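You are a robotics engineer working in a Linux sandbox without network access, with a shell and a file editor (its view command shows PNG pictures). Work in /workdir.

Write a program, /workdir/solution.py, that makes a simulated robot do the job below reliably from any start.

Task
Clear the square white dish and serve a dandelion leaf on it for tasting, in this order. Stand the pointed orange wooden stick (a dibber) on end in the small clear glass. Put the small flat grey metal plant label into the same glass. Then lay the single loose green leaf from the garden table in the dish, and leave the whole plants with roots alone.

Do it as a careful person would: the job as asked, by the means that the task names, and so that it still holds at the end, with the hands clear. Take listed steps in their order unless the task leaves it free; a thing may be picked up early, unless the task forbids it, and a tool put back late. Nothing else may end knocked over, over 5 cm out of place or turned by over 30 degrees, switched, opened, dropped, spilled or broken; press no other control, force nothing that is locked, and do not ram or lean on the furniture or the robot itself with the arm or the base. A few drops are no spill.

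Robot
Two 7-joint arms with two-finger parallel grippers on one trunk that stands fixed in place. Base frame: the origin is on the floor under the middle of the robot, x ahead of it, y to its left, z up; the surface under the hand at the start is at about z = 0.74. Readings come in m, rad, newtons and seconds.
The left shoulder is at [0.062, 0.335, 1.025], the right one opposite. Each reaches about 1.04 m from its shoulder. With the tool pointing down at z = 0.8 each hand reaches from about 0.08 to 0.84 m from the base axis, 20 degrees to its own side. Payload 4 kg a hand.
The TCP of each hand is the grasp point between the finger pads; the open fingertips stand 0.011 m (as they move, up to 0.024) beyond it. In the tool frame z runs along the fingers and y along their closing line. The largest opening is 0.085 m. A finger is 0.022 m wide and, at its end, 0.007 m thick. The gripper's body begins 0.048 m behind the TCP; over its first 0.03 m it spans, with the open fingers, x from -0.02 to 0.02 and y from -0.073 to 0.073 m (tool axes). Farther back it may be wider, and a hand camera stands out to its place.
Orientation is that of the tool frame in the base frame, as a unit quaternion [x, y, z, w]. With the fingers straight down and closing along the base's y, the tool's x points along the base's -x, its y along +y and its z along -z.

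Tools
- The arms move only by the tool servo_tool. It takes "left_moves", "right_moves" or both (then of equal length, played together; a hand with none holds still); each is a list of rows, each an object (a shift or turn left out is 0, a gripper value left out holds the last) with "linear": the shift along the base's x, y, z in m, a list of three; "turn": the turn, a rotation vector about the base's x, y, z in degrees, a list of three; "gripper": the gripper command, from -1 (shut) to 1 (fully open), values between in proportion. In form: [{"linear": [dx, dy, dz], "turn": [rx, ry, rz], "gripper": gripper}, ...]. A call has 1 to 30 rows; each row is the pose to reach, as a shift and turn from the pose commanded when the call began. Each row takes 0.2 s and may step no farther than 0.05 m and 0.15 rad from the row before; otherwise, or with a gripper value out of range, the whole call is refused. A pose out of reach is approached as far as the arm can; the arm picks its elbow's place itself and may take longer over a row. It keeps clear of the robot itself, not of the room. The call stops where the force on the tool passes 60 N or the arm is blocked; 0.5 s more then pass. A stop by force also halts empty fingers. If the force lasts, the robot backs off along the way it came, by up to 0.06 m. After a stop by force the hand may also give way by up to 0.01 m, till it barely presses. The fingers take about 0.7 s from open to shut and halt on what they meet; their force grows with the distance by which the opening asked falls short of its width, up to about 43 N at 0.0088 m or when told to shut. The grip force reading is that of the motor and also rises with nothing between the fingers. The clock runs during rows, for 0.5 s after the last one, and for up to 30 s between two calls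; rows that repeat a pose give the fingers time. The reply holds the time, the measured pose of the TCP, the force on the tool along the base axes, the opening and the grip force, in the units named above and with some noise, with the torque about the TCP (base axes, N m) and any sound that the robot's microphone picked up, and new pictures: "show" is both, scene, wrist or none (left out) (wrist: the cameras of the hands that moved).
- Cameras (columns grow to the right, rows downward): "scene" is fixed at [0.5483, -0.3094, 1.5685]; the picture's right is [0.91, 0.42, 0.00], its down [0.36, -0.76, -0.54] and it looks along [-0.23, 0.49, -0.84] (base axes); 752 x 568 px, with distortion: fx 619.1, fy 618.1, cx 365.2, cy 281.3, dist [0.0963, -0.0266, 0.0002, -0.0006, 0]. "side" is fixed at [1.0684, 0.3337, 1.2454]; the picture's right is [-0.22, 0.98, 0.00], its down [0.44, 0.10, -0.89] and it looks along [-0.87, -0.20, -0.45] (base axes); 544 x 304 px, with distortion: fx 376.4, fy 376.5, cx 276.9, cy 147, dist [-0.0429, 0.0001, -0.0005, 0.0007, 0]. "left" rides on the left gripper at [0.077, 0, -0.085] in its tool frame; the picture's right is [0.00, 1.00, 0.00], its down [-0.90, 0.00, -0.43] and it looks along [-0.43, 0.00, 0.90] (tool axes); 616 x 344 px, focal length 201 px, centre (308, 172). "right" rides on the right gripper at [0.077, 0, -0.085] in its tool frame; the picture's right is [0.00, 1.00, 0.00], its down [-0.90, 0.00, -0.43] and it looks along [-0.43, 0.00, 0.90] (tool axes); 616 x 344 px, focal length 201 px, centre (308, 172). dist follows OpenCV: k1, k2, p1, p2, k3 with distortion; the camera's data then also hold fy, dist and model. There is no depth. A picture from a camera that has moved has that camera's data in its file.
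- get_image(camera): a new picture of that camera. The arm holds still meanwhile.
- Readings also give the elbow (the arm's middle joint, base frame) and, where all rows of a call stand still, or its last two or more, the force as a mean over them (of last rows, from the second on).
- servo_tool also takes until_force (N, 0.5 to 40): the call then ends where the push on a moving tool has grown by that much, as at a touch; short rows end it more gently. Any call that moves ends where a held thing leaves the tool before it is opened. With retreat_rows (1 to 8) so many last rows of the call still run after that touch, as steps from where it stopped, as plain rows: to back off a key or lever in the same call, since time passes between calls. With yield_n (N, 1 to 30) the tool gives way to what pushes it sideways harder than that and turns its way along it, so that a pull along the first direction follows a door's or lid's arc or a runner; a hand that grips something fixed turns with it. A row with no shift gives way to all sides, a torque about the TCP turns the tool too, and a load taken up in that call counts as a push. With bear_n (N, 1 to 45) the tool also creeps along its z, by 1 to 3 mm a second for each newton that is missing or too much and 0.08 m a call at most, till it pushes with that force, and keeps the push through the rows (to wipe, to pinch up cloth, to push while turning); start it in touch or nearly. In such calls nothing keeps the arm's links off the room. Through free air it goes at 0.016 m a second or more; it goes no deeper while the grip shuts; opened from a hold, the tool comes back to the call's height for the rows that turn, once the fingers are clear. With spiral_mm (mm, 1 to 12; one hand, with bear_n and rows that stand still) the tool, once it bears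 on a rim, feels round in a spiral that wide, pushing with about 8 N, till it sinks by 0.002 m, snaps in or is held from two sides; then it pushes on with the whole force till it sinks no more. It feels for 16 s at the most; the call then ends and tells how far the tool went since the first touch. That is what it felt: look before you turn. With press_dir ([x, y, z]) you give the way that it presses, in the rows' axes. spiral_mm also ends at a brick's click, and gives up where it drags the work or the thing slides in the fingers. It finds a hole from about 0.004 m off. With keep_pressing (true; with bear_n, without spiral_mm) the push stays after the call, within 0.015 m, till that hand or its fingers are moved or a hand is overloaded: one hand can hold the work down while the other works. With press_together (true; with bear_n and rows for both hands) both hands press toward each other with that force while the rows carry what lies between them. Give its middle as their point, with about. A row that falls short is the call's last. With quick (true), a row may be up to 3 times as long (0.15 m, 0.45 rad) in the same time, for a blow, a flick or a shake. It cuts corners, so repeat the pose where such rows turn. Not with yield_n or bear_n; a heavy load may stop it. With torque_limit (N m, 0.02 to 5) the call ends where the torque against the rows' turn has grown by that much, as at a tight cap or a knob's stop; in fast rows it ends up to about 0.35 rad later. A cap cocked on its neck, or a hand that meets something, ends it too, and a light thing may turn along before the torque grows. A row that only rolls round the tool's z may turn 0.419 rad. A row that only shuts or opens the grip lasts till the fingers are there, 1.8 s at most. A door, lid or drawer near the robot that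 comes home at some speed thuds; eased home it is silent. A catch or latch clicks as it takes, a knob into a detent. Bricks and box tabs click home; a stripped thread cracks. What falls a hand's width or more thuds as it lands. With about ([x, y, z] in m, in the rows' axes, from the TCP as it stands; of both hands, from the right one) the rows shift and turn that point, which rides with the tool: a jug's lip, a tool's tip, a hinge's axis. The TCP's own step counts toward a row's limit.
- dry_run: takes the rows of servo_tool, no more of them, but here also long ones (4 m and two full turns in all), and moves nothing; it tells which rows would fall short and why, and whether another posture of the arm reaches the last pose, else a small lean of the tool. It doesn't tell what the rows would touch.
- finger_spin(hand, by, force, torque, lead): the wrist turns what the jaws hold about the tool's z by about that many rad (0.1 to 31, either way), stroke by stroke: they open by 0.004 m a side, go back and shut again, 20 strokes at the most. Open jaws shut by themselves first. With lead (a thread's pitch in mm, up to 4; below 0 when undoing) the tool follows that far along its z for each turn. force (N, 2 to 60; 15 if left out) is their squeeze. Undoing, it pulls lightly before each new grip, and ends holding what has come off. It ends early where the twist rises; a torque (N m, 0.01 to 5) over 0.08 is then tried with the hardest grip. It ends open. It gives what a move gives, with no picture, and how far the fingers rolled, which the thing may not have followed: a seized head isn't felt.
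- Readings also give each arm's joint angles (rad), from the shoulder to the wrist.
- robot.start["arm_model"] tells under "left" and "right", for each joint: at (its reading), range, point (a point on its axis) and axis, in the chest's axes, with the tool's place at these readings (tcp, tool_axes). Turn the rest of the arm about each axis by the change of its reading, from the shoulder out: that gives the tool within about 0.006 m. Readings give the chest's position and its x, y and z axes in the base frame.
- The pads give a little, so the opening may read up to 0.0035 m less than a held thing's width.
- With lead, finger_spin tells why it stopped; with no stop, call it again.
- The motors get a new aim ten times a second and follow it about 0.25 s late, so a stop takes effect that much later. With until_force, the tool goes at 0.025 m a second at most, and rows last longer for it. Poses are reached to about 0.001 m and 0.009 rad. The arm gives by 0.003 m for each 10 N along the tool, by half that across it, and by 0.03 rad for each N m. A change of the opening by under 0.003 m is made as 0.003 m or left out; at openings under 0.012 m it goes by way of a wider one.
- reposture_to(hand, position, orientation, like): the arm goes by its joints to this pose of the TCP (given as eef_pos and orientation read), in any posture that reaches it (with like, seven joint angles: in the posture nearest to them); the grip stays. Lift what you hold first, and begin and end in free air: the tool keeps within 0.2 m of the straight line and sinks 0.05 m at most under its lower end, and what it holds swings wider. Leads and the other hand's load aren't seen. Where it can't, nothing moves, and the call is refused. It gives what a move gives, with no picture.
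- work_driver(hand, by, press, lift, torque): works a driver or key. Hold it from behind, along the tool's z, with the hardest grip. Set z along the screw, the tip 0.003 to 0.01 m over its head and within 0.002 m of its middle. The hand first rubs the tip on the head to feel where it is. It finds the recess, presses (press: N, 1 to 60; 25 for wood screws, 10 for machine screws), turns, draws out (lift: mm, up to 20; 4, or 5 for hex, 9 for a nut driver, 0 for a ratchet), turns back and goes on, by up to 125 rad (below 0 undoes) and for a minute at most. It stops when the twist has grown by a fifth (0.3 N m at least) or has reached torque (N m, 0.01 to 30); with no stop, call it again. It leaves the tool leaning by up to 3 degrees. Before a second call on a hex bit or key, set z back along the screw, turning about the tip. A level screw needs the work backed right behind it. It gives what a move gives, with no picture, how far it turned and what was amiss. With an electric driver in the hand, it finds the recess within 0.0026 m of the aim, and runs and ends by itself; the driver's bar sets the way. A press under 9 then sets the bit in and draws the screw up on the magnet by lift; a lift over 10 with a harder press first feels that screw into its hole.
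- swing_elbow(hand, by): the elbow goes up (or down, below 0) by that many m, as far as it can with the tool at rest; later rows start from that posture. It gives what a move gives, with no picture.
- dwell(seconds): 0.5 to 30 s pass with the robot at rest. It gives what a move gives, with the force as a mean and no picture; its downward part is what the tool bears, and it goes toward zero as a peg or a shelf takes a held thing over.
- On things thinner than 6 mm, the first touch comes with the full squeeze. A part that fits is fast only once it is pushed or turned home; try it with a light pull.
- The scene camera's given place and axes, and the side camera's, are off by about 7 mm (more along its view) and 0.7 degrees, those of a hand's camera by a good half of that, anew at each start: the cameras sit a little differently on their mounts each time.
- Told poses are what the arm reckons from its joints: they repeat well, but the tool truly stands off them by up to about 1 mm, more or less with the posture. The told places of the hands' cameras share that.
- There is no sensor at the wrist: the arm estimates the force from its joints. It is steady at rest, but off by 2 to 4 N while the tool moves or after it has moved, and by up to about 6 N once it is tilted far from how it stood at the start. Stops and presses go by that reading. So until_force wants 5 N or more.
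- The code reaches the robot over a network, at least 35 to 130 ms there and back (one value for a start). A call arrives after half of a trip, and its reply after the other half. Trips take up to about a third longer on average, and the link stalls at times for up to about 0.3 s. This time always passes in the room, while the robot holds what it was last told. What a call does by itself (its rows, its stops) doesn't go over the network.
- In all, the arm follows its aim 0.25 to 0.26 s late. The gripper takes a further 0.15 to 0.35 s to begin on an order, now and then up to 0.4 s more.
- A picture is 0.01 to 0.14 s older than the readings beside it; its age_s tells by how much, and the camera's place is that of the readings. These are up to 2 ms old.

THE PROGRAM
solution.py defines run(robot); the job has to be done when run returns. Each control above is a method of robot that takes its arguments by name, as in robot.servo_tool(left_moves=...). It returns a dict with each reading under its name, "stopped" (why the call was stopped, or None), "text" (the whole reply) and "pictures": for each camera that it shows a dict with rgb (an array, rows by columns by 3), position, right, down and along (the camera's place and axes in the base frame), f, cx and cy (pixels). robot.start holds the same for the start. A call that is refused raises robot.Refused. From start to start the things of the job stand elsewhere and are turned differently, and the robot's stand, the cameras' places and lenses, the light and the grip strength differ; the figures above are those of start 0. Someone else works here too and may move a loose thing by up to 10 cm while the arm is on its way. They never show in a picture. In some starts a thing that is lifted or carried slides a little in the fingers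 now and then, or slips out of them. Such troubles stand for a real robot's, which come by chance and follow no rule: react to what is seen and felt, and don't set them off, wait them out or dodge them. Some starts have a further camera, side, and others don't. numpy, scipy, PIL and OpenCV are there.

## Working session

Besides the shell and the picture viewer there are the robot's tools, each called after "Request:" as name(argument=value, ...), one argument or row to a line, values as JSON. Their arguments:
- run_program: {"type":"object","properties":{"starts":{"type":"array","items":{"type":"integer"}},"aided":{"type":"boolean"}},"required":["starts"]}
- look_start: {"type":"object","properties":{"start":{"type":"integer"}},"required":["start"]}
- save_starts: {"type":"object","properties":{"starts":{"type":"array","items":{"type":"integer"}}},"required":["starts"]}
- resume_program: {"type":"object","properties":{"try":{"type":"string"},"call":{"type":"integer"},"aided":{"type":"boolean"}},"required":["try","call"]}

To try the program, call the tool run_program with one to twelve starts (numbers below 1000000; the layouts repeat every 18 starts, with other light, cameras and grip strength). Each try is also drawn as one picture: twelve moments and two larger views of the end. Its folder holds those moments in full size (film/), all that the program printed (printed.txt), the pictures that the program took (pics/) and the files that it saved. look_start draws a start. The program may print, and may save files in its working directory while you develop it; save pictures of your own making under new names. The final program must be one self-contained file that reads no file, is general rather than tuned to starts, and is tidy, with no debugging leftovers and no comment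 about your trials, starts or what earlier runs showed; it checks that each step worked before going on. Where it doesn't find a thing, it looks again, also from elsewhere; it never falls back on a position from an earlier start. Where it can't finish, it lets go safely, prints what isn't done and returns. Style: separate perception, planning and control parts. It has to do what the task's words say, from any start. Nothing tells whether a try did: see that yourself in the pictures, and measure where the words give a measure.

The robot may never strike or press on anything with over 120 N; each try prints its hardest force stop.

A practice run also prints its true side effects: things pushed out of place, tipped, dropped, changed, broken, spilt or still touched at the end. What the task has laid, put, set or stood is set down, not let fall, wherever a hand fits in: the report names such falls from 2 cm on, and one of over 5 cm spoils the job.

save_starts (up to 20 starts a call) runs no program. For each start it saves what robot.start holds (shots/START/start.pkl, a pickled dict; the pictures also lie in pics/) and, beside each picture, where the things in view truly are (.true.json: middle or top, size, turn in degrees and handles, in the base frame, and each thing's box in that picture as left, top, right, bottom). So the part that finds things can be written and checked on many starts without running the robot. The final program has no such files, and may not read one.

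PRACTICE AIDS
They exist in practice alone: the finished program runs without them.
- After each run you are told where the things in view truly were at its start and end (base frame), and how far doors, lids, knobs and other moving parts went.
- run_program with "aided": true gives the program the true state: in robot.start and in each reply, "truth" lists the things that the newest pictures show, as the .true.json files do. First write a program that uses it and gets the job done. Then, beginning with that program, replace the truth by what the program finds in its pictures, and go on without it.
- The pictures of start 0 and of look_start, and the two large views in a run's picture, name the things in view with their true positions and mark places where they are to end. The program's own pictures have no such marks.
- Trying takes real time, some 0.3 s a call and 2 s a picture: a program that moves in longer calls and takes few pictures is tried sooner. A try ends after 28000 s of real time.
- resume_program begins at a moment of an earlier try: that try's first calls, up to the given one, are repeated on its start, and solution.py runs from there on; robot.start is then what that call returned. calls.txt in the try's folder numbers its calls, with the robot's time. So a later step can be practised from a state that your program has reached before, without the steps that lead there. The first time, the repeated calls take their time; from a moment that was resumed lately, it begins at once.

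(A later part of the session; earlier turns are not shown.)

```bash
cd /workdir; cat src/b1_camera.py src/b2_detect.py
```

```text
# ---- The hand's shape, in the tool frame ----

FULL_OPENING = 0.085
FINGER_TIP = 0.024
LENS = np.array([0.077, 0.0, -0.085])


def low_edge(tilt):
    """The middle of the fingers' lowest edge when the tool is tilted."""
    return np.array([math.copysign(0.011, tilt), 0.0, FINGER_TIP])


def gripper_boxes(width):
    """Boxes (x, y and z ranges) that enclose the fingers and their links."""
    half = width / 2
    tip = FINGER_TIP - 0.013 * (max(width - 0.03, 0.0) / (FULL_OPENING - 0.03)) ** 2
    boxes = [((-0.011, 0.011), (half, half + 0.008), (tip - 0.004, tip)),
             ((-0.011, 0.011), (half, half + 0.013), (tip - 0.037, tip - 0.004)),
             ((-0.020, 0.020), (half, half + 0.026), (-0.075, tip - 0.040)),
             ((-0.022, 0.022), (0.0, 0.045), (-0.095, -0.054))]
    outer = np.linspace(half + 0.030, max(0.067, half + 0.031), 6)
    back = np.linspace(tip - 0.037, -0.075, 7)
    boxes += [((-0.016, 0.016), (half, y), (low, high)) for y, high, low in zip(outer, back, back[1:])]
    return boxes + [(x, (-y[1], -y[0]), z) for x, y, z in boxes]


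WRIST_BOXES = [((-0.057, -0.030), (-0.018, 0.018), (-0.120, -0.080)),
               ((0.065, 0.103), (-0.015, 0.015), (-0.118, -0.078)),
               ((0.038, 0.088), (-0.046, 0.046), (-0.165, -0.135)),
               ((-0.042, 0.042), (-0.042, 0.042), (-0.360, -0.095))]


# ======================================================================================
# Perception
# ======================================================================================

WOOD = np.array([135.0, 118.0, 106.0])   # pictures are balanced so that the table has this colour


@dataclass
class Calibration:
    """What the pictures tell about the hand camera's mount and its colours."""
    shift: np.ndarray
    twist: np.ndarray
    gains: np.ndarray


class View:
    """One picture of the hand camera together with the place it was taken from."""

    def __init__(self, picture, pose, width, calibration):
        self.picture, self.pose, self.width = picture, pose, width
        self.raw = np.asarray(picture["rgb"], np.float32)
        self.focal = np.array([picture["f"], picture.get("fy", picture["f"])], float)
        self.centre = np.array([picture["cx"], picture["cy"]], float) - 0.5
        if picture.get("dist") is not None:
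            matrix = np.vstack([np.c_[np.diag(self.focal), self.centre], UP])
            self.raw = cv2.undistort(self.raw, matrix, np.array(picture["dist"], float))
        self.calibrate(calibration)
        self.open = self.unhidden()

    def calibrate(self, calibration):
        p, rot = self.picture, self.pose.rot
        self.position = np.array(p["position"]) + rot @ calibration.shift
        self.axes = Rotation.from_rotvec(rot @ calibration.twist).apply([p["right"], p["down"], p["along"]])
        self.rgb = self.raw * calibration.gains.astype(np.float32)

    def project(self, points):
        local = (np.asarray(points) - self.position) @ self.axes.T
        return local[..., :2] / np.maximum(local[..., 2:], 1e-3) * self.focal + self.centre

    def unhidden(self):
        """1 where the picture shows the room, 0 where it shows the gripper."""
        mask = np.ones(self.raw.shape[:2], np.uint8)
        for box in gripper_boxes(self.width):
            corners = self.project(self.pose.to_base(list(itertools.product(*box))))
            cv2.fillConvexPoly(mask, cv2.convexHull(corners.round().astype(np.int32)), 0)
        return cv2.erode(mask, np.ones((5, 5), np.uint8)).astype(np.float32)

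    def sample(self, image, points):
        """The image's values at a 2-D array of points, and which of the points are in sight."""
        pixels = self.project(points).astype(np.float32)
        values = cv2.remap(image, pixels, None, cv2.INTER_LINEAR, borderMode=cv2.BORDER_REPLICATE)
        return values, cv2.remap(self.open, pixels, None, cv2.INTER_LINEAR) > 0.99


class Grid:
    """A level lattice of points; pictures are mapped onto it to be seen from straight above."""

    def __init__(self, centre, half, cell):
        self.cell = cell
        x, y = (c + cell * np.arange(-round(h / cell), round(h / cell) + 1)
                for c, h in zip(centre, np.broadcast_to(half, 2)))
        self.xy = np.stack(np.meshgrid(x, y, indexing="ij"), -1)

    def at(self, z):
        return np.dstack([self.xy, np.full(self.xy.shape[:2], z)])

    def blur(self, image, sigma):
        return cv2.GaussianBlur(image.astype(np.float32), (0, 0), sigma / self.cell)

    def mean(self, views, feature, heights):
        """The mean of feature(rgb) over the views and heights, and how many views saw each cell."""
        total, count = 0.0, 0.0
        for view in views:
            image = feature(view.rgb).astype(np.float32)
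            for z in heights:
                values, seen = view.sample(image, self.at(z))
                total, count = total + values * seen, count + seen
        return (total / np.maximum(count, 1)).astype(np.float32), count / len(heights)


WORK_AREA = Grid((0.55, 0.12), (0.37, 0.56), 0.002)


def grey(rgb):
    return rgb.mean(-1)


def calibrate(views, calibration):
    """Balance the colours, and correct the camera's mount until all views show one table top."""
    grid = Grid((0.55, 0.12), (0.25, 0.40), 0.002)
    points, colours = grid.at(TABLE), []
    for view in views:
        values, seen = view.sample(view.raw, points)
        colours.append(values[seen])
    gains = WOOD / np.median(np.concatenate(colours), 0)
    spread = np.array([0.005, 0.005, 0.01, 0.008, 0.008, 0.008])
    origin = np.r_[calibration.shift, calibration.twist]
    state = origin.copy()
    for blur in (0.008, 0.008, 0.006, 0.004, 0.004, 0.003, 0.003, 0.002, 0.002, 0.002, 0.002):
        calibration = Calibration(state[:3], state[3:], gains)
        images, slopes, weights = [], [], []
        for view in views:
            view.calibrate(calibration)
            image, seen = view.sample(np.log(grey(view.rgb) + 20), points)
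            images.append(grid.blur(image, blur) - grid.blur(image, 3 * blur))
            rays = points - view.position
            gx, gy = np.gradient(images[-1], grid.cell)
            normal = np.dstack([gx, gy, -(gx * rays[..., 0] + gy * rays[..., 1]) / rays[..., 2]])
            slopes.append(np.dstack([normal @ view.pose.rot, np.cross(rays, normal) @ view.pose.rot]))
            weights.append((grid.blur(seen, 2 * blur) > 0.95) * unit(rays)[..., 2] ** 4)
        information, pull = np.diag(spread ** -2.0), (origin - state) / spread ** 2
        for i, j in itertools.combinations(range(len(views)), 2):
            error = images[i] - images[j]
            noise = grid.blur(error ** 2, 0.012) + 1e-5
            mismatch = noise / (grid.blur(images[i] ** 2 + images[j] ** 2, 0.012) + 1e-5)
            weight = np.minimum(weights[i], weights[j]) * np.exp(-4 * mismatch) / noise * 0.01
            used = weight > 1e-3
            slope = (slopes[i] - slopes[j])[used]
            information += (slope.T * weight[used]) @ slope
            pull += slope.T @ (weight * error)[used]
        state = state + np.linalg.solve(information, pull)
    calibration = Calibration(state[:3], state[3:], gains)
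    for view in views:
        view.calibrate(calibration)
    return calibration


# ---- Colours ----

def tints(rgb):
    red, green, blue = np.moveaxis(np.log(rgb + 4), -1, 0)
    return red - green, green - blue, grey(rgb)


def colour_class(redness, yellowness, brightness):
    def mask(rgb):
        bounds = (redness, yellowness, brightness)
        return np.all([(v > low) & (v < high) for v, (low, high) in zip(tints(rgb), bounds)], 0)
    return mask


is_orange = colour_class((0.26, 0.60), (0.36, 1.1), (60, 255))
is_white = colour_class((-0.06, 0.09), (-0.12, 0.07), (165, 999))
is_wood = colour_class((0.095, 0.26), (0.02, 0.24), (45, 240))
is_leaf = colour_class((-0.70, -0.08), (0.28, 2.0), (55, 255))
is_twine = colour_class((-0.30, -0.02), (0.02, 0.30), (15, 110))
is_bowl = colour_class((0.18, 0.50), (0.28, 1.1), (50, 220))
is_pole = colour_class((0.33, 0.80), (0.10, 0.38), (25, 120))


def orangeness(rgb):
    return np.clip((rgb[..., 0] - rgb[..., 2] - 25) / 85, 0, 1) * (tints(rgb)[0] > 0.12)


def whiteness(rgb):
    return np.clip((rgb.min(-1) - 100) / 110, 0, 1)


def label_likeness(rgb):
    redness, yellowness, brightness = tints(cv2.GaussianBlur(rgb, (0, 0), 0.7))
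    too_dark, too_bright = np.log(105 / (brightness + 4)), np.log((brightness + 4) / 135)
    misses = [np.abs(redness - 0.03) / 0.045, yellowness / 0.04, too_dark / 0.3, too_bright / 0.12]
    return np.exp(-0.5 * (np.maximum(misses, 0) ** 2).sum(0))


def darkness(rgb):
    return -np.log(grey(rgb) + 20)


# ---- Searching and fitting ----

def match_shape(grid, image, outside, reach, yaws=(0.0,), border=0.012):
    """For each cell, how well the image shows a shape there (inside less border), and at what yaw.

    outside(along, across) is the distance from the shape's outline, negative within.
    """
    offsets = Grid((0, 0), reach + border, grid.cell).at(0.0)
    scores = []
    for yaw in yaws:
        distance = outside(offsets @ direction(yaw), offsets @ direction(yaw + 90))
        inner, outer = distance < 0, (distance > grid.cell) & (distance < border)
        kernel = (inner / inner.sum() - outer / outer.sum()).astype(np.float32)
        scores.append(cv2.filter2D(image, -1, kernel, borderType=cv2.BORDER_CONSTANT))
    return np.max(scores, 0), np.asarray(yaws)[np.argmax(scores, 0)]


def bar(length, width):
    return lambda along, across: np.maximum(np.abs(along) - length / 2, np.abs(across) - width / 2)


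def peak(score):
    return np.unravel_index(np.argmax(score), score.shape)


def fit_outline(views, feature, outline, starts, scale, gaps=(0.003, 0.0012)):
    """The parameters whose outline has the most feature just inside and the least just outside.

    outline(parameters, view) gives points and their outward normals.  Returns the parameters and the
    mean contrast.
    """
    images = [feature(view.rgb).astype(np.float32) for view in views]

    def contrast(parameters, gap):
        total, count, size = 0.0, 0, 0
        for view, image in zip(views, images):
            points, normals = outline(parameters, view)
            values, seen = view.sample(image, np.stack([points - gap * normals, points + gap * normals]))
            steps = (values[0] - values[1])[seen.all(0)]
            total, count, size = total + steps.sum(), count + len(steps), len(points)
        return total / max(count, 0.3 * size)

    best = max((np.array(start, float) for start in starts), key=lambda p: contrast(p, gaps[0]))
    for gap in gaps:
        simplex = best + np.vstack([np.zeros(len(best)), np.diag(scale)]) * gap / gaps[0]
        best = optimize.minimize(lambda p: -contrast(p, gap) - contrast(p, 0.5 * gap), best, method="Nelder-Mead",
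                                 options={"initial_simplex": simplex, "maxfev": 70 * len(best),
                                          "xatol": 1e-4, "fatol": 1e-4}).x
    return best, contrast(best, gaps[-1])


def steepest(views, point, count):
    """The views that see the point from nearest and most nearly straight above."""
    def rank(view):
        ray = view.position - point
        seen = view.sample(view.open, Grid(point[:2], 0.04, 0.02).at(point[2]))[1].mean()
        return seen ** 2 * unit(ray)[2] ** 4 / np.linalg.norm(ray)
    return sorted(views, key=rank, reverse=True)[:count]


# ---- The table ----

def find_table(views):
    """The round table top, from the part of its edge that faces the robot."""
    normals = np.array([direction(yaw) for yaw in range(130, 231, 2)])
    starts = itertools.product(np.arange(0.8, 1.11, 0.03), np.arange(-0.2, 0.21, 0.05))
    best, _ = fit_outline(views, is_wood, lambda p, _: (at_height(p, TABLE) + TABLE_RADIUS * normals, normals),
                          starts, [0.02, 0.02], gaps=(0.04, 0.01))
    return Column(at_height(best, TABLE), TABLE_RADIUS, 0.0)


# ---- The dish ----

def dish_outline(parameters, _):
    x, y, yaw = parameters
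    straight = DISH_HALF - DISH_CORNER
    points, normals = [], []
    for side in range(4):
        normal, along = direction(yaw + 90 * side), direction(yaw + 90 * side + 90)
        points.append(DISH_HALF * normal + np.outer(np.linspace(-straight, straight, 15), along))
        normals.append(np.tile(normal, (15, 1)))
    return np.vstack(points) + [x, y, TABLE + DISH_RIM], np.vstack(normals)


def find_dish(views, grid=WORK_AREA):
    image = grid.mean(views, is_white, [TABLE + DISH_RIM])[0]
    shape = Dish(np.zeros(3), 0.0)
    score, yaws = match_shape(grid, image, lambda a, b: shape.outside(np.dstack([a, b, 0 * a])), 0.085,
                              np.arange(0, 90, 7.5), border=0.02)
    score -= 2 * np.maximum(grid.blur(image, 0.07) - 0.45, 0)   # a white thing far larger than the dish
    cell = peak(score)
    if score[cell] < 0.45:
        return None
    near = steepest(views, at_height(grid.xy[cell], TABLE), 2)
    (x, y, yaw), contrast = fit_outline(near, whiteness, dish_outline, [[*grid.xy[cell], yaws[cell]]],
                                        [0.004, 0.004, 4], gaps=(0.005, 0.002))
    return Dish(np.array([x, y, TABLE]), yaw) if contrast > 0.38 else None


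# ---- The glass ----

def ring_scores(views, grid):
    """How much each cell looks like the middle of the glass's rim, a thin dark circle."""
    def shifted(image, offset):
        matrix = np.float32([[1, 0, -offset[1] / grid.cell], [0, 1, -offset[0] / grid.cell]])
        return cv2.warpAffine(image, matrix, image.shape[::-1])

    total, count = 0.0, 0.0
    for view in views:
        points = grid.at(TABLE + GLASS_RIM)
        image, seen = view.sample(darkness(view.rgb), points)
        image = grid.blur(image, 0.0007)
        steepness = unit(points - view.position)[..., 2] ** 6 if len(views) > 1 else 1
        weight = (ndimage.binary_erosion(seen, iterations=3) * steepness).astype(np.float32)
        for yaw in np.arange(0, 180, 11.25):
            radial = direction(yaw)
            ridge = image - np.maximum(shifted(image, 0.003 * radial), shifted(image, -0.003 * radial))
            ridge = np.maximum(shifted(ridge, 0.0006 * radial), shifted(ridge, -0.0006 * radial))
            ridge = np.clip(ridge / 0.08, 0, 1) * weight
            for offset in (GLASS_RADIUS * radial, -GLASS_RADIUS * radial):
                total, count = total + shifted(ridge, offset), count + shifted(weight, offset)
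    return total / (count + 6.0)


def glass_candidates(views, grid, others, count):
    """The likeliest places of the glass, each with its score, away from the other upright things."""
    score = ring_scores(views, grid)
    for column in others:
        score[column.covers(grid.xy, 0.015)] = 0
    found = []
    for _ in range(count):
        cell = peak(score)
        found.append((at_height(grid.xy[cell], TABLE), float(score[cell])))
        score[np.linalg.norm(grid.xy - grid.xy[cell], axis=-1) < 0.04] = 0
    return found


# ---- Things to keep clear of ----

def find_column(views, grid, free, mask, radius, wall, height, levels, threshold):
    """A round thing in the free cells whose outer `wall` is in the mask at the given levels."""
    image, seen = grid.mean(views, mask, [TABLE + z for z in levels])
    image = image[tuple(ndimage.distance_transform_edt(seen < 0.5, return_distances=False, return_indices=True))]
    score = free * match_shape(grid, image, lambda a, b: np.abs(np.hypot(a, b) - radius + wall / 2) - wall / 2,
                               radius, border=0.02)[0]
    cell = peak(score)
    return Column(at_height(grid.xy[cell], TABLE), radius, height) if score[cell] > threshold else None


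def find_pole(views, grid, free):
    """The parasol's pole stands where its red-brown strip begins, seen from each camera outward."""
    votes, points = 0.0, grid.at(TABLE)
    for view in views:
        mask = is_pole(view.rgb) * view.open
        away = unit((points - view.position) * [1, 1, 0])
        shaft = np.minimum(view.sample(mask, points)[0], view.sample(mask, points + 0.03 * away)[0])
        before, seen = view.sample(mask, points - 0.035 * away)
        votes = votes + free * grid.blur(shaft * (1 - before) * seen, 0.008)
    return Column(points[peak(votes)], 0.024, 1.5) if votes.max() > 0.15 else None


def find_obstacles(views, top, dish):
    grid = Grid((0.60, 0.12), (0.42, 0.62), 0.003)
    free = top.covers(grid.xy) & (dish is None or dish.outside(grid.at(0.0)) > 0.02)
    spool = find_column(views, grid, free, is_twine, 0.036, 0.036, 0.079, (0.04, 0.06, 0.077), 0.2)
    bowl = find_column(views, grid, free, is_bowl, 0.140, 0.140, 0.112, (0.11,), 0.3)
    ashtray = find_column(views, grid, free, whiteness, 0.040, 0.006, 0.027, (0.026,), 0.2)
    return [column for column in (spool, bowl, ashtray, find_pole(views, grid, free)) if column]


def behind(view, points, column):
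    """Which of the points on the table the view shows through or behind the column."""
    rays = (view.position - points) / (view.position - points)[..., 2:]
    heights = np.linspace(0, min(column.height, 0.12), 5)
    return np.min([column.distance(points + height * rays) for height in heights], 0) < 0.002


# ---- The dibber ----

def dibber_outline(rod, view):
    stations = np.r_[0.002, 0.005, np.arange(0.01, 0.122, 0.004)] - DIBBER_LENGTH / 2
    middles = rod.at(stations)
    across = unit(np.cross(rod.axis, middles - view.position))
    radii = dibber_radius(stations)[:, None]
    points, normals = [middles + radii * across, middles - radii * across], [across, -across]
    for sign, radius in ((-1, 0.008), (1, 0.0035)):
        ball = rod.at(sign * (DIBBER_LENGTH / 2 - radius))
        side = unit(np.cross(rod.axis, ball - view.position))
        out = sign * unit(np.cross(ball - view.position, side))
        fan = np.radians(np.linspace(-35, 35, 6))[:, None]
        normals.append(np.cos(fan) * out + np.sin(fan) * side)
        points.append(ball + radius * normals[-1])
    return np.vstack(points), np.vstack(normals)


def fit_dibber(views, place, starts, scale):
    """Fit the dibber, which place(*parameters) puts somewhere; returns it and the contrast."""
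    best, contrast = fit_outline(views, orangeness, lambda p, view: dibber_outline(place(*p), view), starts,
                                 scale, gaps=(0.004, 0.002, 0.0015))
    return place(*best), contrast


def resting(x, y, yaw, dish, length, thickness, balance=0.0):
    """A long thing as it lies at that place: on the table, in the dish or across its rim."""
    stations, slopes = np.linspace(-0.48, 0.48, 65) * length, np.linspace(-0.6, 0.6, 241)
    ground = dish.surface(np.array([x, y, 0.0]) + np.outer(stations, direction(yaw))) + thickness(stations)
    heights = (ground - np.outer(slopes, stations)).max(1)
    lowest = np.argmin(heights + balance * slopes + 1e-4 * np.abs(slopes))
    return Rod(np.array([x, y, heights[lowest]]), unit(direction(yaw) + slopes[lowest] * UP))


def resting_dibber(x, y, yaw, dish):
    return resting(x, y, yaw, dish, DIBBER_LENGTH, dibber_radius, DIBBER_BALANCE)


def find_lying_dibber(views, grid, dish):
    place = functools.partial(resting_dibber, dish=dish)
    z = TABLE + 0.015
    image = grid.mean(views, is_orange, [z])[0]
    score, yaws = match_shape(grid, image, bar(DIBBER_LENGTH - 0.01, 0.014), 0.066, np.arange(0, 180, 7.5))
    score -= 3 * np.maximum(grid.blur(image, 0.03) - 0.22, 0)   # an orange thing far larger than the dibber
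    cell = peak(score)
    if score[cell] < 0.3:
        return None
    near = steepest(views, at_height(grid.xy[cell], z), 2)
    starts = [[*(grid.xy[cell] + shift * direction(yaws[cell])[:2]), yaws[cell] + flip]
              for flip in (0, 180) for shift in (-0.012, 0.0, 0.012)]   # across the rim it may tip either way
    rod, contrast = max((fit_dibber(near, place, [start], [0.004, 0.004, 4]) for start in starts),
                        key=lambda fit: fit[1])
    return rod if contrast > 0.3 else None


def leaning_starts(foot_radius, rim_radius, rise):
    """Feet and slopes of the ways in which a long thing can lean in the glass."""
    feet = [np.zeros(2)] + [foot_radius * direction(yaw)[:2] for yaw in range(0, 360, 45)]
    return [[*foot, *((rim_radius * direction(yaw)[:2] - foot) / rise)] for foot in feet for yaw in range(0, 360, 15)]


def find_standing_dibber(views, glass):
    def place(x, y, lean_x, lean_y):
        axis = unit([lean_x, lean_y, 1.0])
        return Rod(glass.centre + [x, y, GLASS_FLOOR + 0.008] + (DIBBER_LENGTH / 2 - 0.008) * axis, axis)

    rod, contrast = fit_dibber(views, place, leaning_starts(0.011, 0.019, 0.041), [0.004, 0.004, 0.08, 0.08])
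    return rod if contrast > 0.25 and flat_distance(rod.at(-0.055), glass.centre) < GLASS_RADIUS else None


# ---- The label ----

def label_outline(rod, across):
    sides = rod.at(np.linspace(-0.025, 0.025, 14))
    width = np.outer(np.linspace(-0.002, 0.002, 4), across)
    points = [sides + across * LABEL_WIDTH / 2, sides - across * LABEL_WIDTH / 2,
              rod.at(LABEL_LENGTH / 2) + width, rod.at(-LABEL_LENGTH / 2) + width]
    normals = np.repeat([across, -across, rod.axis, -rod.axis], [14, 14, 4, 4], 0)
    return np.vstack(points), normals


def resting_label(x, y, yaw, dish):
    return resting(x, y, yaw, dish, LABEL_LENGTH, lambda stations: 0.001)


def find_lying_label(view, grid, top, dish, others):
    z = TABLE + 0.005
    free = top.covers(grid.xy, -0.005) & ~np.any([behind(view, grid.at(TABLE), column) for column in others], 0)
    image = grid.mean([view], label_likeness, [z])[0] * free
    score, yaws = match_shape(grid, image, bar(LABEL_LENGTH - 0.004, LABEL_WIDTH - 0.002), 0.03,
                              np.arange(0, 180, 7.5), border=0.007)
    cell = peak(score)
    if score[cell] < 0.15:
        return None
    best, contrast = fit_outline([view], label_likeness,
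                                 lambda p, _: label_outline(resting_label(*p, dish), direction(p[2] + 90)),
                                 [[*grid.xy[cell], yaws[cell]]], [0.003, 0.003, 5], gaps=(0.003, 0.002))
    return resting_label(*best, dish) if contrast > 0.42 and flat_distance(best, grid.xy[cell]) < 0.012 else None


def news(view, earlier, point):
    """The view with all painted out that an earlier one from about the same place shows too, near the point."""
    corners = point + 0.05 * np.array([direction(yaw) for yaw in (0, 90, 180, 270)])
    warp = cv2.getPerspectiveTransform(*(v.project(corners).astype(np.float32) for v in (earlier, view)))
    old = cv2.warpPerspective(earlier.rgb, warp, view.open.shape[::-1])
    change = np.abs(cv2.GaussianBlur(np.log((view.rgb + 20) / (old + 20)), (0, 0), 1.0)).max(-1)
    painted = copy.copy(view)
    painted.rgb = np.where(change[..., None] > 0.09, view.rgb, WOOD.astype(np.float32))
    return painted


def label_in_glass(views, earlier, glass):
    """How clearly the views agree on a label that leans in the glass and is not in the earlier views."""
    def outline(p, view):
        axis = unit([p[2], p[3], 1.0])
        rod = Rod(glass.centre + [p[0], p[1], GLASS_FLOOR] + LABEL_LENGTH / 2 * axis, axis)
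        return label_outline(rod, 0.8 * unit(np.cross(axis, rod.centre - view.position)))

    views = [news(*pair, glass.centre + 0.02 * UP) for pair in zip(views, earlier)]
    return fit_outline(views, label_likeness, outline, leaning_starts(0.014, 0.023, 0.049),
                       [0.003, 0.003, 0.06, 0.06], gaps=(0.003,))[1]


# ---- The leaf ----

def leaf_shape(points, z):
    """The leaf that the points show, straightened out along its stem; None if the shape is no leaf."""
    axis, across = np.linalg.svd(points - points.mean(0), full_matrices=False)[2]
    along = (points - points.mean(0)) @ axis
    along = -along if along.max() > -along.min() else along   # the blade is broadest toward its tip
    if not 0.07 < np.ptp(along) < 0.15 or np.ptp(points @ across) > 0.06:
        return None
    station = max(along.max() - LEAF_LENGTH / 2 - LEAF_GRIP, along.min() + 0.004)
    grip = points[np.abs(along - station) <= np.abs(along - station).min() + 0.004].mean(0)
    ahead = points[(along > station) & (along < station + 0.06)].mean(0)
    axis = unit(at_height(ahead - grip, 0.0))
    return Rod(at_height(grip, z) + LEAF_GRIP * axis, axis)


def find_leaf(views, grid):
    """The green shape that is as large as one leaf and lies by itself; a whole plant is far larger."""
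    z = TABLE + 0.002
    image, seen = grid.mean(views, is_leaf, [z])
    green = cv2.morphologyEx((image > 0.4).astype(np.uint8), cv2.MORPH_OPEN, np.ones((2, 2), np.uint8)) > 0
    groups, count = ndimage.label(ndimage.distance_transform_edt(~green) * grid.cell < 0.012)
    unknown = seen < 0.5
    unknown[[0, -1], :] = unknown[:, [0, -1]] = True
    shapes = [grid.xy[green & (groups == index)] for index in range(1, count + 1) if not unknown[groups == index].any()]
    leaves = (leaf_shape(points, z) for points in sorted(shapes, key=len, reverse=True)
              if 0.0005 < len(points) * grid.cell ** 2 < 0.0032)
    return next(filter(None, leaves), None)


def leaf_in_fingers(view):
    window = Grid((0.026, 0.0), (0.010, 0.014), 0.001).at(FINGER_TIP)
    return view.sample(is_leaf(view.rgb).astype(np.float32), view.pose.to_base(window))[0].mean() > 0.08


def leaf_in_dish(view, dish):
    grid = Grid(dish.centre[:2], 0.11, 0.0015)
    green = grid.at(0.0)[grid.mean([view], is_leaf, [dish.centre[2] + 0.010])[0] > 0.4]
    return len(green) * grid.cell ** 2 > 0.0007 and (dish.outside(green) < 0).mean() > 0.93
```

```bash
cd /workdir; cat xq5.py; cat xs.py; cat src/z_dev.py; cat ed.py; cat o.sh
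```

```text
def run(robot):
    import random
    job=Job(robot);hand=job.hand;out=open('out.txt','w');rnd=random.Random(int(1e4*robot.start['left_eef_pos'][0]))
    if robot.start['time']<1:
        Hand(robot, "right").swing_aside(RIGHT_SHOULDER, RIGHT_REST)
        job.accomplish(job.survey, lambda: job.world.glass)
        job.accomplish(job.stand_dibber, job.dibber_is_in)
        job.search("label", job.find_label, [job.world.dish.centre], 170)
    D=[None]
    def truth():
        r=robot.servo_tool(left_moves=[{}],show='wrist');hand.read(r)
        T={t['name']:t for t in r['truth'] if 'top' not in t}
        if 'square dish' in T:D[0]=np.array(T['square dish']['centre'])
        return T.get('zinc plant label')
    def pinch(c,yaw,roll):
        return placing(turn(direction(yaw+90),roll)@tool(yaw+90),[0,0,0.018],at_height(c,0.7459))
    def roll_of():return 57.3*hand.pose.rot[2,1]
    t=truth();c0=np.array(t['centre'])-D[0]
    job.travel(pinch(c0+D[0],158,0).shifted(0.05*UP),0.065)
    trials=list(TRIALS);rnd.shuffle(trials)
    for name,press,relax,width,extra in trials:
        t=truth()
        if not t or t['centre'][2]<0.744: print('gone',t and t['centre'],file=out);break
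        yaw=158+wrap(t['yaw']-158,180);r0=rnd.uniform(-0.7,2.3)
        pose=pinch(np.array(t['centre'])+[rnd.uniform(-1e-3,1e-3),rnd.uniform(-1e-3,1e-3),0],yaw,r0)
        hand.move([pose.shifted(0.02*UP),pose.shifted(0.004*UP)],step=0.02)
        job.feel([pose.shifted(-0.005 * UP)], 0.001);zt=hand.pose.pos[2]
        o=['r0 %.1f/%.1f'%(r0,roll_of())]
        cmd=pose.rot
        hand.press(press*0.001);o.append('fz %.0f'%hand.reply['left_contact_force'][2])
        for i in range(3):
            y=hand.pose.rot[:,1];a=math.degrees(math.asin(y[2])-math.asin(cmd[2,1]));o.append('%.1f'%roll_of())
            if abs(a)<0.15:break
            ax=unit(np.cross(y,UP));cmd=turn(ax,a)@cmd
            hand.servo([{'turn':(ax*a).tolist()}]*2)
        ax=unit(np.cross(hand.pose.rot[:,1],UP))
        if relax or extra:hand.servo([{'linear':[0,0,relax*0.001],'turn':(ax*extra).tolist()}]*2)
        z0=hand.pose.pos[2];o.append('| r %.1f fz %.0f'%(roll_of(),hand.reply['left_contact_force'][2]));res='ok'
        hand.grip(width*0.001,2);o.append('%.1f/%.0f'%(hand.width*1e3,hand.squeeze))
        o.append('fz %.0f rise %.1f r %.1f'%(hand.reply['left_contact_force'][2],(hand.pose.pos[2]-z0)*1e3,roll_of()))
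        back=pinch(c0+D[0],158,0.8).shifted(0.004*UP)
        if hand.width<0.0562:res='RIDE'
        else:
            st=hand.move([hand.pose.shifted((0.006+0.001*press)*UP),back.shifted((0.012+0.001*press)*UP)],step=0.008)
            w=hand.width
            st=st or hand.move([back],step=0.008)
            if st or hand.width<0.0562:res='SLIP'
        print(name,res,'zt %.1f z0 %.1f'%((zt-pose.pos[2])*1e3,(z0-pose.pos[2])*1e3),*o,file=out,flush=True)
        hand.move([hand.pose.shifted((0 if res=='ok' else 0.012)*UP)]);hand.grip(0.065,2);hand.move([hand.pose.shifted(0.03*UP)],step=0.025)
import glob,sys,collections,numpy as np
R=collections.defaultdict(lambda:collections.defaultdict(str))
for d in sorted(sum((glob.glob('runs/%s_*'%a) for a in sys.argv[1:]),[])):
    L=open(d+'/out.txt').read().split('\n')[:-1]
    print(d[5:],len(L),L[-2:] if 'gone' in L[-1] else '')
    for l in L:
        a=l.split()
        if a[0]!='gone':R[a[0]][d[-3:]]+=a[1][0]
for k in sorted(R):
    s=''.join(R[k].values());print(k,'%d/%d'%(s.count('o'),len(s)),dict(R[k]))


# ---------------- development harness ----------------
import pickle, builtins, time as _time, traceback
_LOG=[];_T={};_OUT=[];_NOW=[0.0,0]
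def say(*a):
    _OUT.append('[%5.1f c%d] '%tuple(_NOW)+' '.join(map(str,a)))
def print(*a):
    say('!!',*a);builtins.print('[%.0f]'%_NOW[0],*[str(x)[:90] for x in a])
def _f(v,k=1000,n=1): return '('+','.join(('%.'+str(n)+'f')%(x*k) for x in v)+')'
class _Spy:
    def __init__(s,robot): s._r=robot;s.start=robot.start;s._note('start',{},robot.start)
    def _note(s,name,k,r):
        _LOG.append((name,k,r))
        if name!='start':_NOW[1]+=1
        _NOW[0]=r.get('time',_NOW[0])
        if r.get('pictures'):
            _T.clear()
            for t in r.get('truth') or []:
                if 'top' not in t:_T[t['name']]=t
        if name=='servo_tool' and 'left_moves' in k and ('until_force' in k or r['stopped'] or 'linear' not in k['left_moves'][0] and 'show' not in k):
            say('   servo',_f(r['left_eef_pos']),'w',r['left_width'],'gf',r['left_grip_force'],'F',r['left_contact_force'],(r['stopped'] or '')[:70])
        if name=='dry_run' and 'short' in r['text']: say('   dry',r['text'][:100])
    def __getattr__(s,name):
        if name=='Refused':return s._r.Refused
        def call(**k):
            r=getattr(s._r,name)(**k);s._note(name,k,r);return r
        return call
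def _rod(r): return r and _f(r.centre)+' yaw %.1f el %.1f'%(yaw_of(r.axis),elevation_of(r.axis))
def _tr(n):
    t=_T.get(n)
    return '| T '+_f(t['centre'],n=0)+' %s %s %s'%(t.get('yaw',''),t.get('tilt',''),t.get('top_z','')) if t else ''
def _dev(n,v,h,s):
    t=_T.get(n)
    if not t:return ''
    ax=h.out_of(v.pose).axis
    a=max((sg*direction(t['yaw'],e*t['tilt']) for sg in(1,-1) for e in(1,-1)),key=lambda a:a@ax)
    T=Rod(np.array(t['centre']),a).into(v.pose);e=T.at(s)-h.at(s)
    return 'true end %s mid %s ang %.0f'%(_f(e),_f(T.centre-h.centre),math.degrees(math.acos(min(1,a@ax))))+(' SLID' if np.linalg.norm(e)>0.005 else '')
def _watch(name,show):
    f=globals()[name]
    def g(*a,**k):
        t=_time.process_time();r=f(*a,**k);say(name,'%.1fs'%(_time.process_time()-t),show(r,*a));return r
    globals()[name]=g
_fo=fit_outline;_C=[0]
def fit_outline(*a,**k):
    r=_fo(*a,**k);_C[0]=round(float(r[1]),2);return r
DN,LN,FN,GN,SN='wooden dibber','zinc plant label','dandelion leaf','small glass','square dish'
_watch('find_lying_dibber',lambda r,*a:f'{_rod(r)} c{_C[0]} {_tr(DN)}')
_watch('find_standing_dibber',lambda r,*a:f'{_rod(r)} c{_C[0]} {_tr(DN)}')
_watch('find_lying_label',lambda r,*a:f'{_rod(r)} c{_C[0]} {_tr(LN)}')
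_watch('find_leaf',lambda r,*a:f'{_rod(r)} {_tr(FN)}')
_watch('find_dish',lambda r,*a:f'{r and _f(r.centre)} {r and round(r.yaw%90,1)} c{_C[0]} {_tr(SN)}')
_watch('find_obstacles',lambda r,*a:[_f(c.centre[:2],n=0) for c in r])
_watch('glass_candidates',lambda r,*a:f'{[(_f(c[:2]),round(s,2)) for c,s in r]} {_tr(GN)}')
for _n in ('label_in_glass','leaf_in_fingers','leaf_in_dish'): _watch(_n,lambda r,*a:f'{round(float(r),2)} {_tr(LN)}')
_watch('calibrate',lambda r,*a:f'{_f(r.shift)} {_f(r.twist,57.3,2)}')
for _n in ('dibber_grasps','dibber_stands','label_drags','label_grasps','label_drops','leaf_grasps','leaf_lays'):
    _watch(_n,lambda r,*a:len(r))
def _pose(p): return _f(p.pos)+' h%.0f z%s'%(p.heading(),_f(p.rot[:,2],1,2))
_ff=Job.approach
def _ff2(s,plans,what,width=None):
    a=_ff(s,plans,what,width);p=a[min(2 if len(a)==4 else 1,len(a)-1)]
    say('chose',what,_pose(p),'room %.1f'%(1000*s.world.hand_room([p],round(width or s.hand.width,3))));return a
Job.approach=_ff2
def _inhand(s,tag):
    if s.load and len(s.load.points)==21 and s.robot.start.get('truth'):
        P=s.load.points;h=Rod(P[10],unit(P[20]-P[0]));L=np.linalg.norm(P[20]-P[0])
        say('inhand',tag,'dibber' if L>0.1 else 'label',_dev(DN if L>0.1 else LN,s.view() if tag=='rel' else s.last_view,h,-L/2))
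_hg=Job.hover_over_glass
def _hg2(s,*a):
    r=_hg(s,*a);_inhand(s,'hover');return r
Job.hover_over_glass=_hg2
_rl=Job.release
def _rl2(s,w):
    _inhand(s,'rel');_rl(s,w)
Job.release=_rl2
_run=run
def run(robot):
    try: _run(_Spy(robot))
    except Exception:
        say(traceback.format_exc());raise
    finally:
        open('out.txt','w').write('\n'.join(_OUT)+'\n');pickle.dump(_LOG,open('log.pkl','wb'))
import glob
def rep(old,new,count=1):
    hits=[f for f in glob.glob('/workdir/src/[a-ez]*.py') if old in open(f).read()]
    assert len(hits)==1,(hits,old[:70])
    s=open(hits[0]).read();assert count==0 or s.count(old)==count,(s.count(old),old[:70])
    open(hits[0],'w').write(s.replace(old,new))
def between(a,b,new):
    hits=[f for f in glob.glob('/workdir/src/[a-e]*.py') if a in open(f).read()]
    assert len(hits)==1,(hits,a)
    s=open(hits[0]).read();i=s.index(a);j=s.index(b,i+1) if b else len(s)
    open(hits[0],'w').write(s[:i]+new+s[j:])
# compact log: o.sh run [from_time] [to_time]
awk -F'[][ ]+' -v a=${2:-0} -v b=${3:-9999} '($2+0>=a && $2+0<=b) || $0 !~ /^\[/' /workdir/runs/$1/out.txt | grep -v "find_dish\|chose a viewpoint" | sed 's/stopped in row \([0-9]*\) (left hand): the force on the tool changed.*/TOUCH/; s/ [0-9.]*s / /' | cut -c1-170
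```

```bash
cd /workdir; ls runs | sed 's/_.*//' | uniq -c | tail -22; for r in 037 038 039 040 041 042 043 044 045; do echo == $r; python xs.py $r 2>&1 | tail -9 | cut -c1-220; done
```

```text
      1 024
      6 025
      1 026
      8 027
     10 028
      1 029
      4 030
      4 031
      2 032
      2 033
      2 034
      2 035
     12 036
      1 037
      1 038
      1 039
      1 040
      1 041
      1 042
      1 043
      1 044
      3 045
== 037
Traceback (most recent call last):
  File "/workdir/xs.py", line 4, in <module>
    L=open(d+'/out.txt').read().split('\n')[:-1]
      ~~~~^^^^^^^^^^^^^^
FileNotFoundError: [Errno 2] No such file or directory: 'runs/037_start206/out.txt'
== 038
Traceback (most recent call last):
  File "/workdir/xs.py", line 4, in <module>
    L=open(d+'/out.txt').read().split('\n')[:-1]
      ~~~~^^^^^^^^^^^^^^
FileNotFoundError: [Errno 2] No such file or directory: 'runs/038_start200/out.txt'
== 039
Traceback (most recent call last):
  File "/workdir/xs.py", line 4, in <module>
    L=open(d+'/out.txt').read().split('\n')[:-1]
      ~~~~^^^^^^^^^^^^^^
FileNotFoundError: [Errno 2] No such file or directory: 'runs/039_start200/out.txt'
== 040
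Traceback (most recent call last):
  File "/workdir/xs.py", line 4, in <module>
    L=open(d+'/out.txt').read().split('\n')[:-1]
      ~~~~^^^^^^^^^^^^^^
FileNotFoundError: [Errno 2] No such file or directory: 'runs/040_start200/out.txt'
== 041
Traceback (most recent call last):
  File "/workdir/xs.py", line 4, in <module>
    L=open(d+'/out.txt').read().split('\n')[:-1]
      ~~~~^^^^^^^^^^^^^^
FileNotFoundError: [Errno 2] No such file or directory: 'runs/041_start200/out.txt'
== 042
Traceback (most recent call last):
  File "/workdir/xs.py", line 4, in <module>
    L=open(d+'/out.txt').read().split('\n')[:-1]
      ~~~~^^^^^^^^^^^^^^
FileNotFoundError: [Errno 2] No such file or directory: 'runs/042_start200/out.txt'
== 043
Traceback (most recent call last):
  File "/workdir/xs.py", line 4, in <module>
    L=open(d+'/out.txt').read().split('\n')[:-1]
      ~~~~^^^^^^^^^^^^^^
FileNotFoundError: [Errno 2] No such file or directory: 'runs/043_start200/out.txt'
== 044
044_start200 8 
t0_r-0.8 0/1 {'200': 'R'}
t0_r0 1/1 {'200': 'o'}
t0_r0.8 1/1 {'200': 'o'}
t0_r1.6 1/1 {'200': 'o'}
t10_r-0.8 1/1 {'200': 'o'}
t10_r0 0/1 {'200': 'R'}
t10_r0.8 1/1 {'200': 'o'}
t10_r1.6 0/1 {'200': 'S'}
== 045
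045_start111 40 
045_start117 14 ['p5_rel0_w54 RIDE zt 0.5 z0 0.5 r0 -0.2/-0.1 fz 8 0.4 1.0 1.6 | r 1.9 fz -0 51.6/2 fz 7 rise 3.7 r 2.1', 'gone [0.533, 0.117, 0.741]']
045_start200 40 
p5_rel0_w45 20/22 {'111': 'ooooooooRo', '117': 'oo', '200': 'ooooooooRo'}
p5_rel0_w54 22/24 {'111': 'oooooooooo', '117': 'oooR', '200': 'oooooooooR'}
p5_rel3_w54 16/23 {'111': 'RoooooRooo', '117': 'ooS', '200': 'ooooSSRooS'}
p8_rel0_w54 23/24 {'111': 'oooooooooo', '117': 'oooo', '200': 'oooSoooooo'}
```

```bash
cd /workdir; cat xq1.py | head -70; ls runs/045*; cat runs/045_start117/out.txt | cut -c1-170
```

```text
def run(robot):
    hand=Hand(robot,'left')
    def truth(tag):
        r=robot.servo_tool(left_moves=[{}],show='both');hand.read(r)
        T={t['name']:t for t in r['truth'] if 'top' not in t}
        print(tag,(hand.pose.pos*1000).round(1),hand.width,r['left_contact_force'],*[(n[:8],T[n]['centre'],T[n].get('yaw'),T[n].get('tilt')) for n in ('zinc plant label','square dish') if n in T])
    truth('start')
    hand.move([hand.pose.shifted(0.004*UP)],step=0.002);truth('up4')
    hand.move([hand.pose.shifted(0.03*UP)],step=0.01);truth('up')
runs/045_start111:
calls.txt
film
film.png
out.txt
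pics
printed.txt
solution.py

runs/045_start117:
calls.txt
film
film.png
out.txt
pics
printed.txt
solution.py

runs/045_start200:
calls.txt
film
film.png
out.txt
pics
printed.txt
solution.py
p5_rel0_w45 ok zt 0.0 z0 -0.5 r0 2.0/2.0 fz 9 1.7 1.7 | r 1.7 fz 10 57.1/32 fz 12 rise 2.3 r 1.4
p8_rel0_w54 ok zt -0.3 z0 -0.5 r0 0.7/0.7 fz 16 0.8 | r 0.8 fz 16 57.7/19 fz 16 rise 1.9 r 0.7
p5_rel0_w54 ok zt -0.3 z0 -0.9 r0 0.9/0.9 fz 9 1.0 | r 1.0 fz 9 57.7/20 fz 13 rise 2.4 r 1.0
p5_rel0_w54 ok zt -0.2 z0 -0.7 r0 1.7/1.5 fz 11 1.5 1.1 1.0 | r 1.1 fz 11 57.7/19 fz 12 rise 2.0 r 1.0
p5_rel0_w45 ok zt -0.6 z0 -0.8 r0 0.9/1.0 fz 7 0.8 | r 0.8 fz 7 57.1/31 fz 12 rise 2.5 r 1.0
p5_rel3_w54 ok zt 0.2 z0 -0.1 r0 0.5/0.8 fz 6 0.6 | r 0.9 fz 4 57.7/18 fz 5 rise 1.6 r 1.0
p5_rel3_w54 ok zt -0.1 z0 1.0 r0 -0.3/0.3 fz 9 0.6 0.7 | r 1.3 fz 4 57.7/19 fz 3 rise 0.6 r 1.1
p5_rel0_w54 ok zt 0.1 z0 -0.5 r0 1.7/1.7 fz 9 1.4 1.0 1.1 | r 1.1 fz 9 57.7/19 fz 12 rise 1.8 r 1.0
p8_rel0_w54 ok zt 0.1 z0 -0.1 r0 1.9/1.6 fz 15 1.2 1.1 | r 1.1 fz -1 57.1/18 fz 3 rise 1.6 r 1.2
p5_rel3_w54 SLIP zt 0.6 z0 -0.4 r0 0.0/-0.1 fz 8 0.5 0.7 1.0 | r 0.9 fz 4 57.1/17 fz 6 rise 2.0 r 1.1
p8_rel0_w54 ok zt 1.0 z0 1.3 r0 -0.7/-0.5 fz 10 0.3 0.7 0.9 | r 1.0 fz 17 57.1/19 fz 16 rise 0.3 r 1.2
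p8_rel0_w54 ok zt -0.1 z0 -0.1 r0 1.8/1.6 fz 17 1.5 1.5 | r 1.5 fz 16 57.7/19 fz 17 rise 1.4 r 1.1
p5_rel0_w54 RIDE zt 0.5 z0 0.5 r0 -0.2/-0.1 fz 8 0.4 1.0 1.6 | r 1.9 fz -0 51.6/2 fz 7 rise 3.7 r 2.1
gone [0.533, 0.117, 0.741]
```

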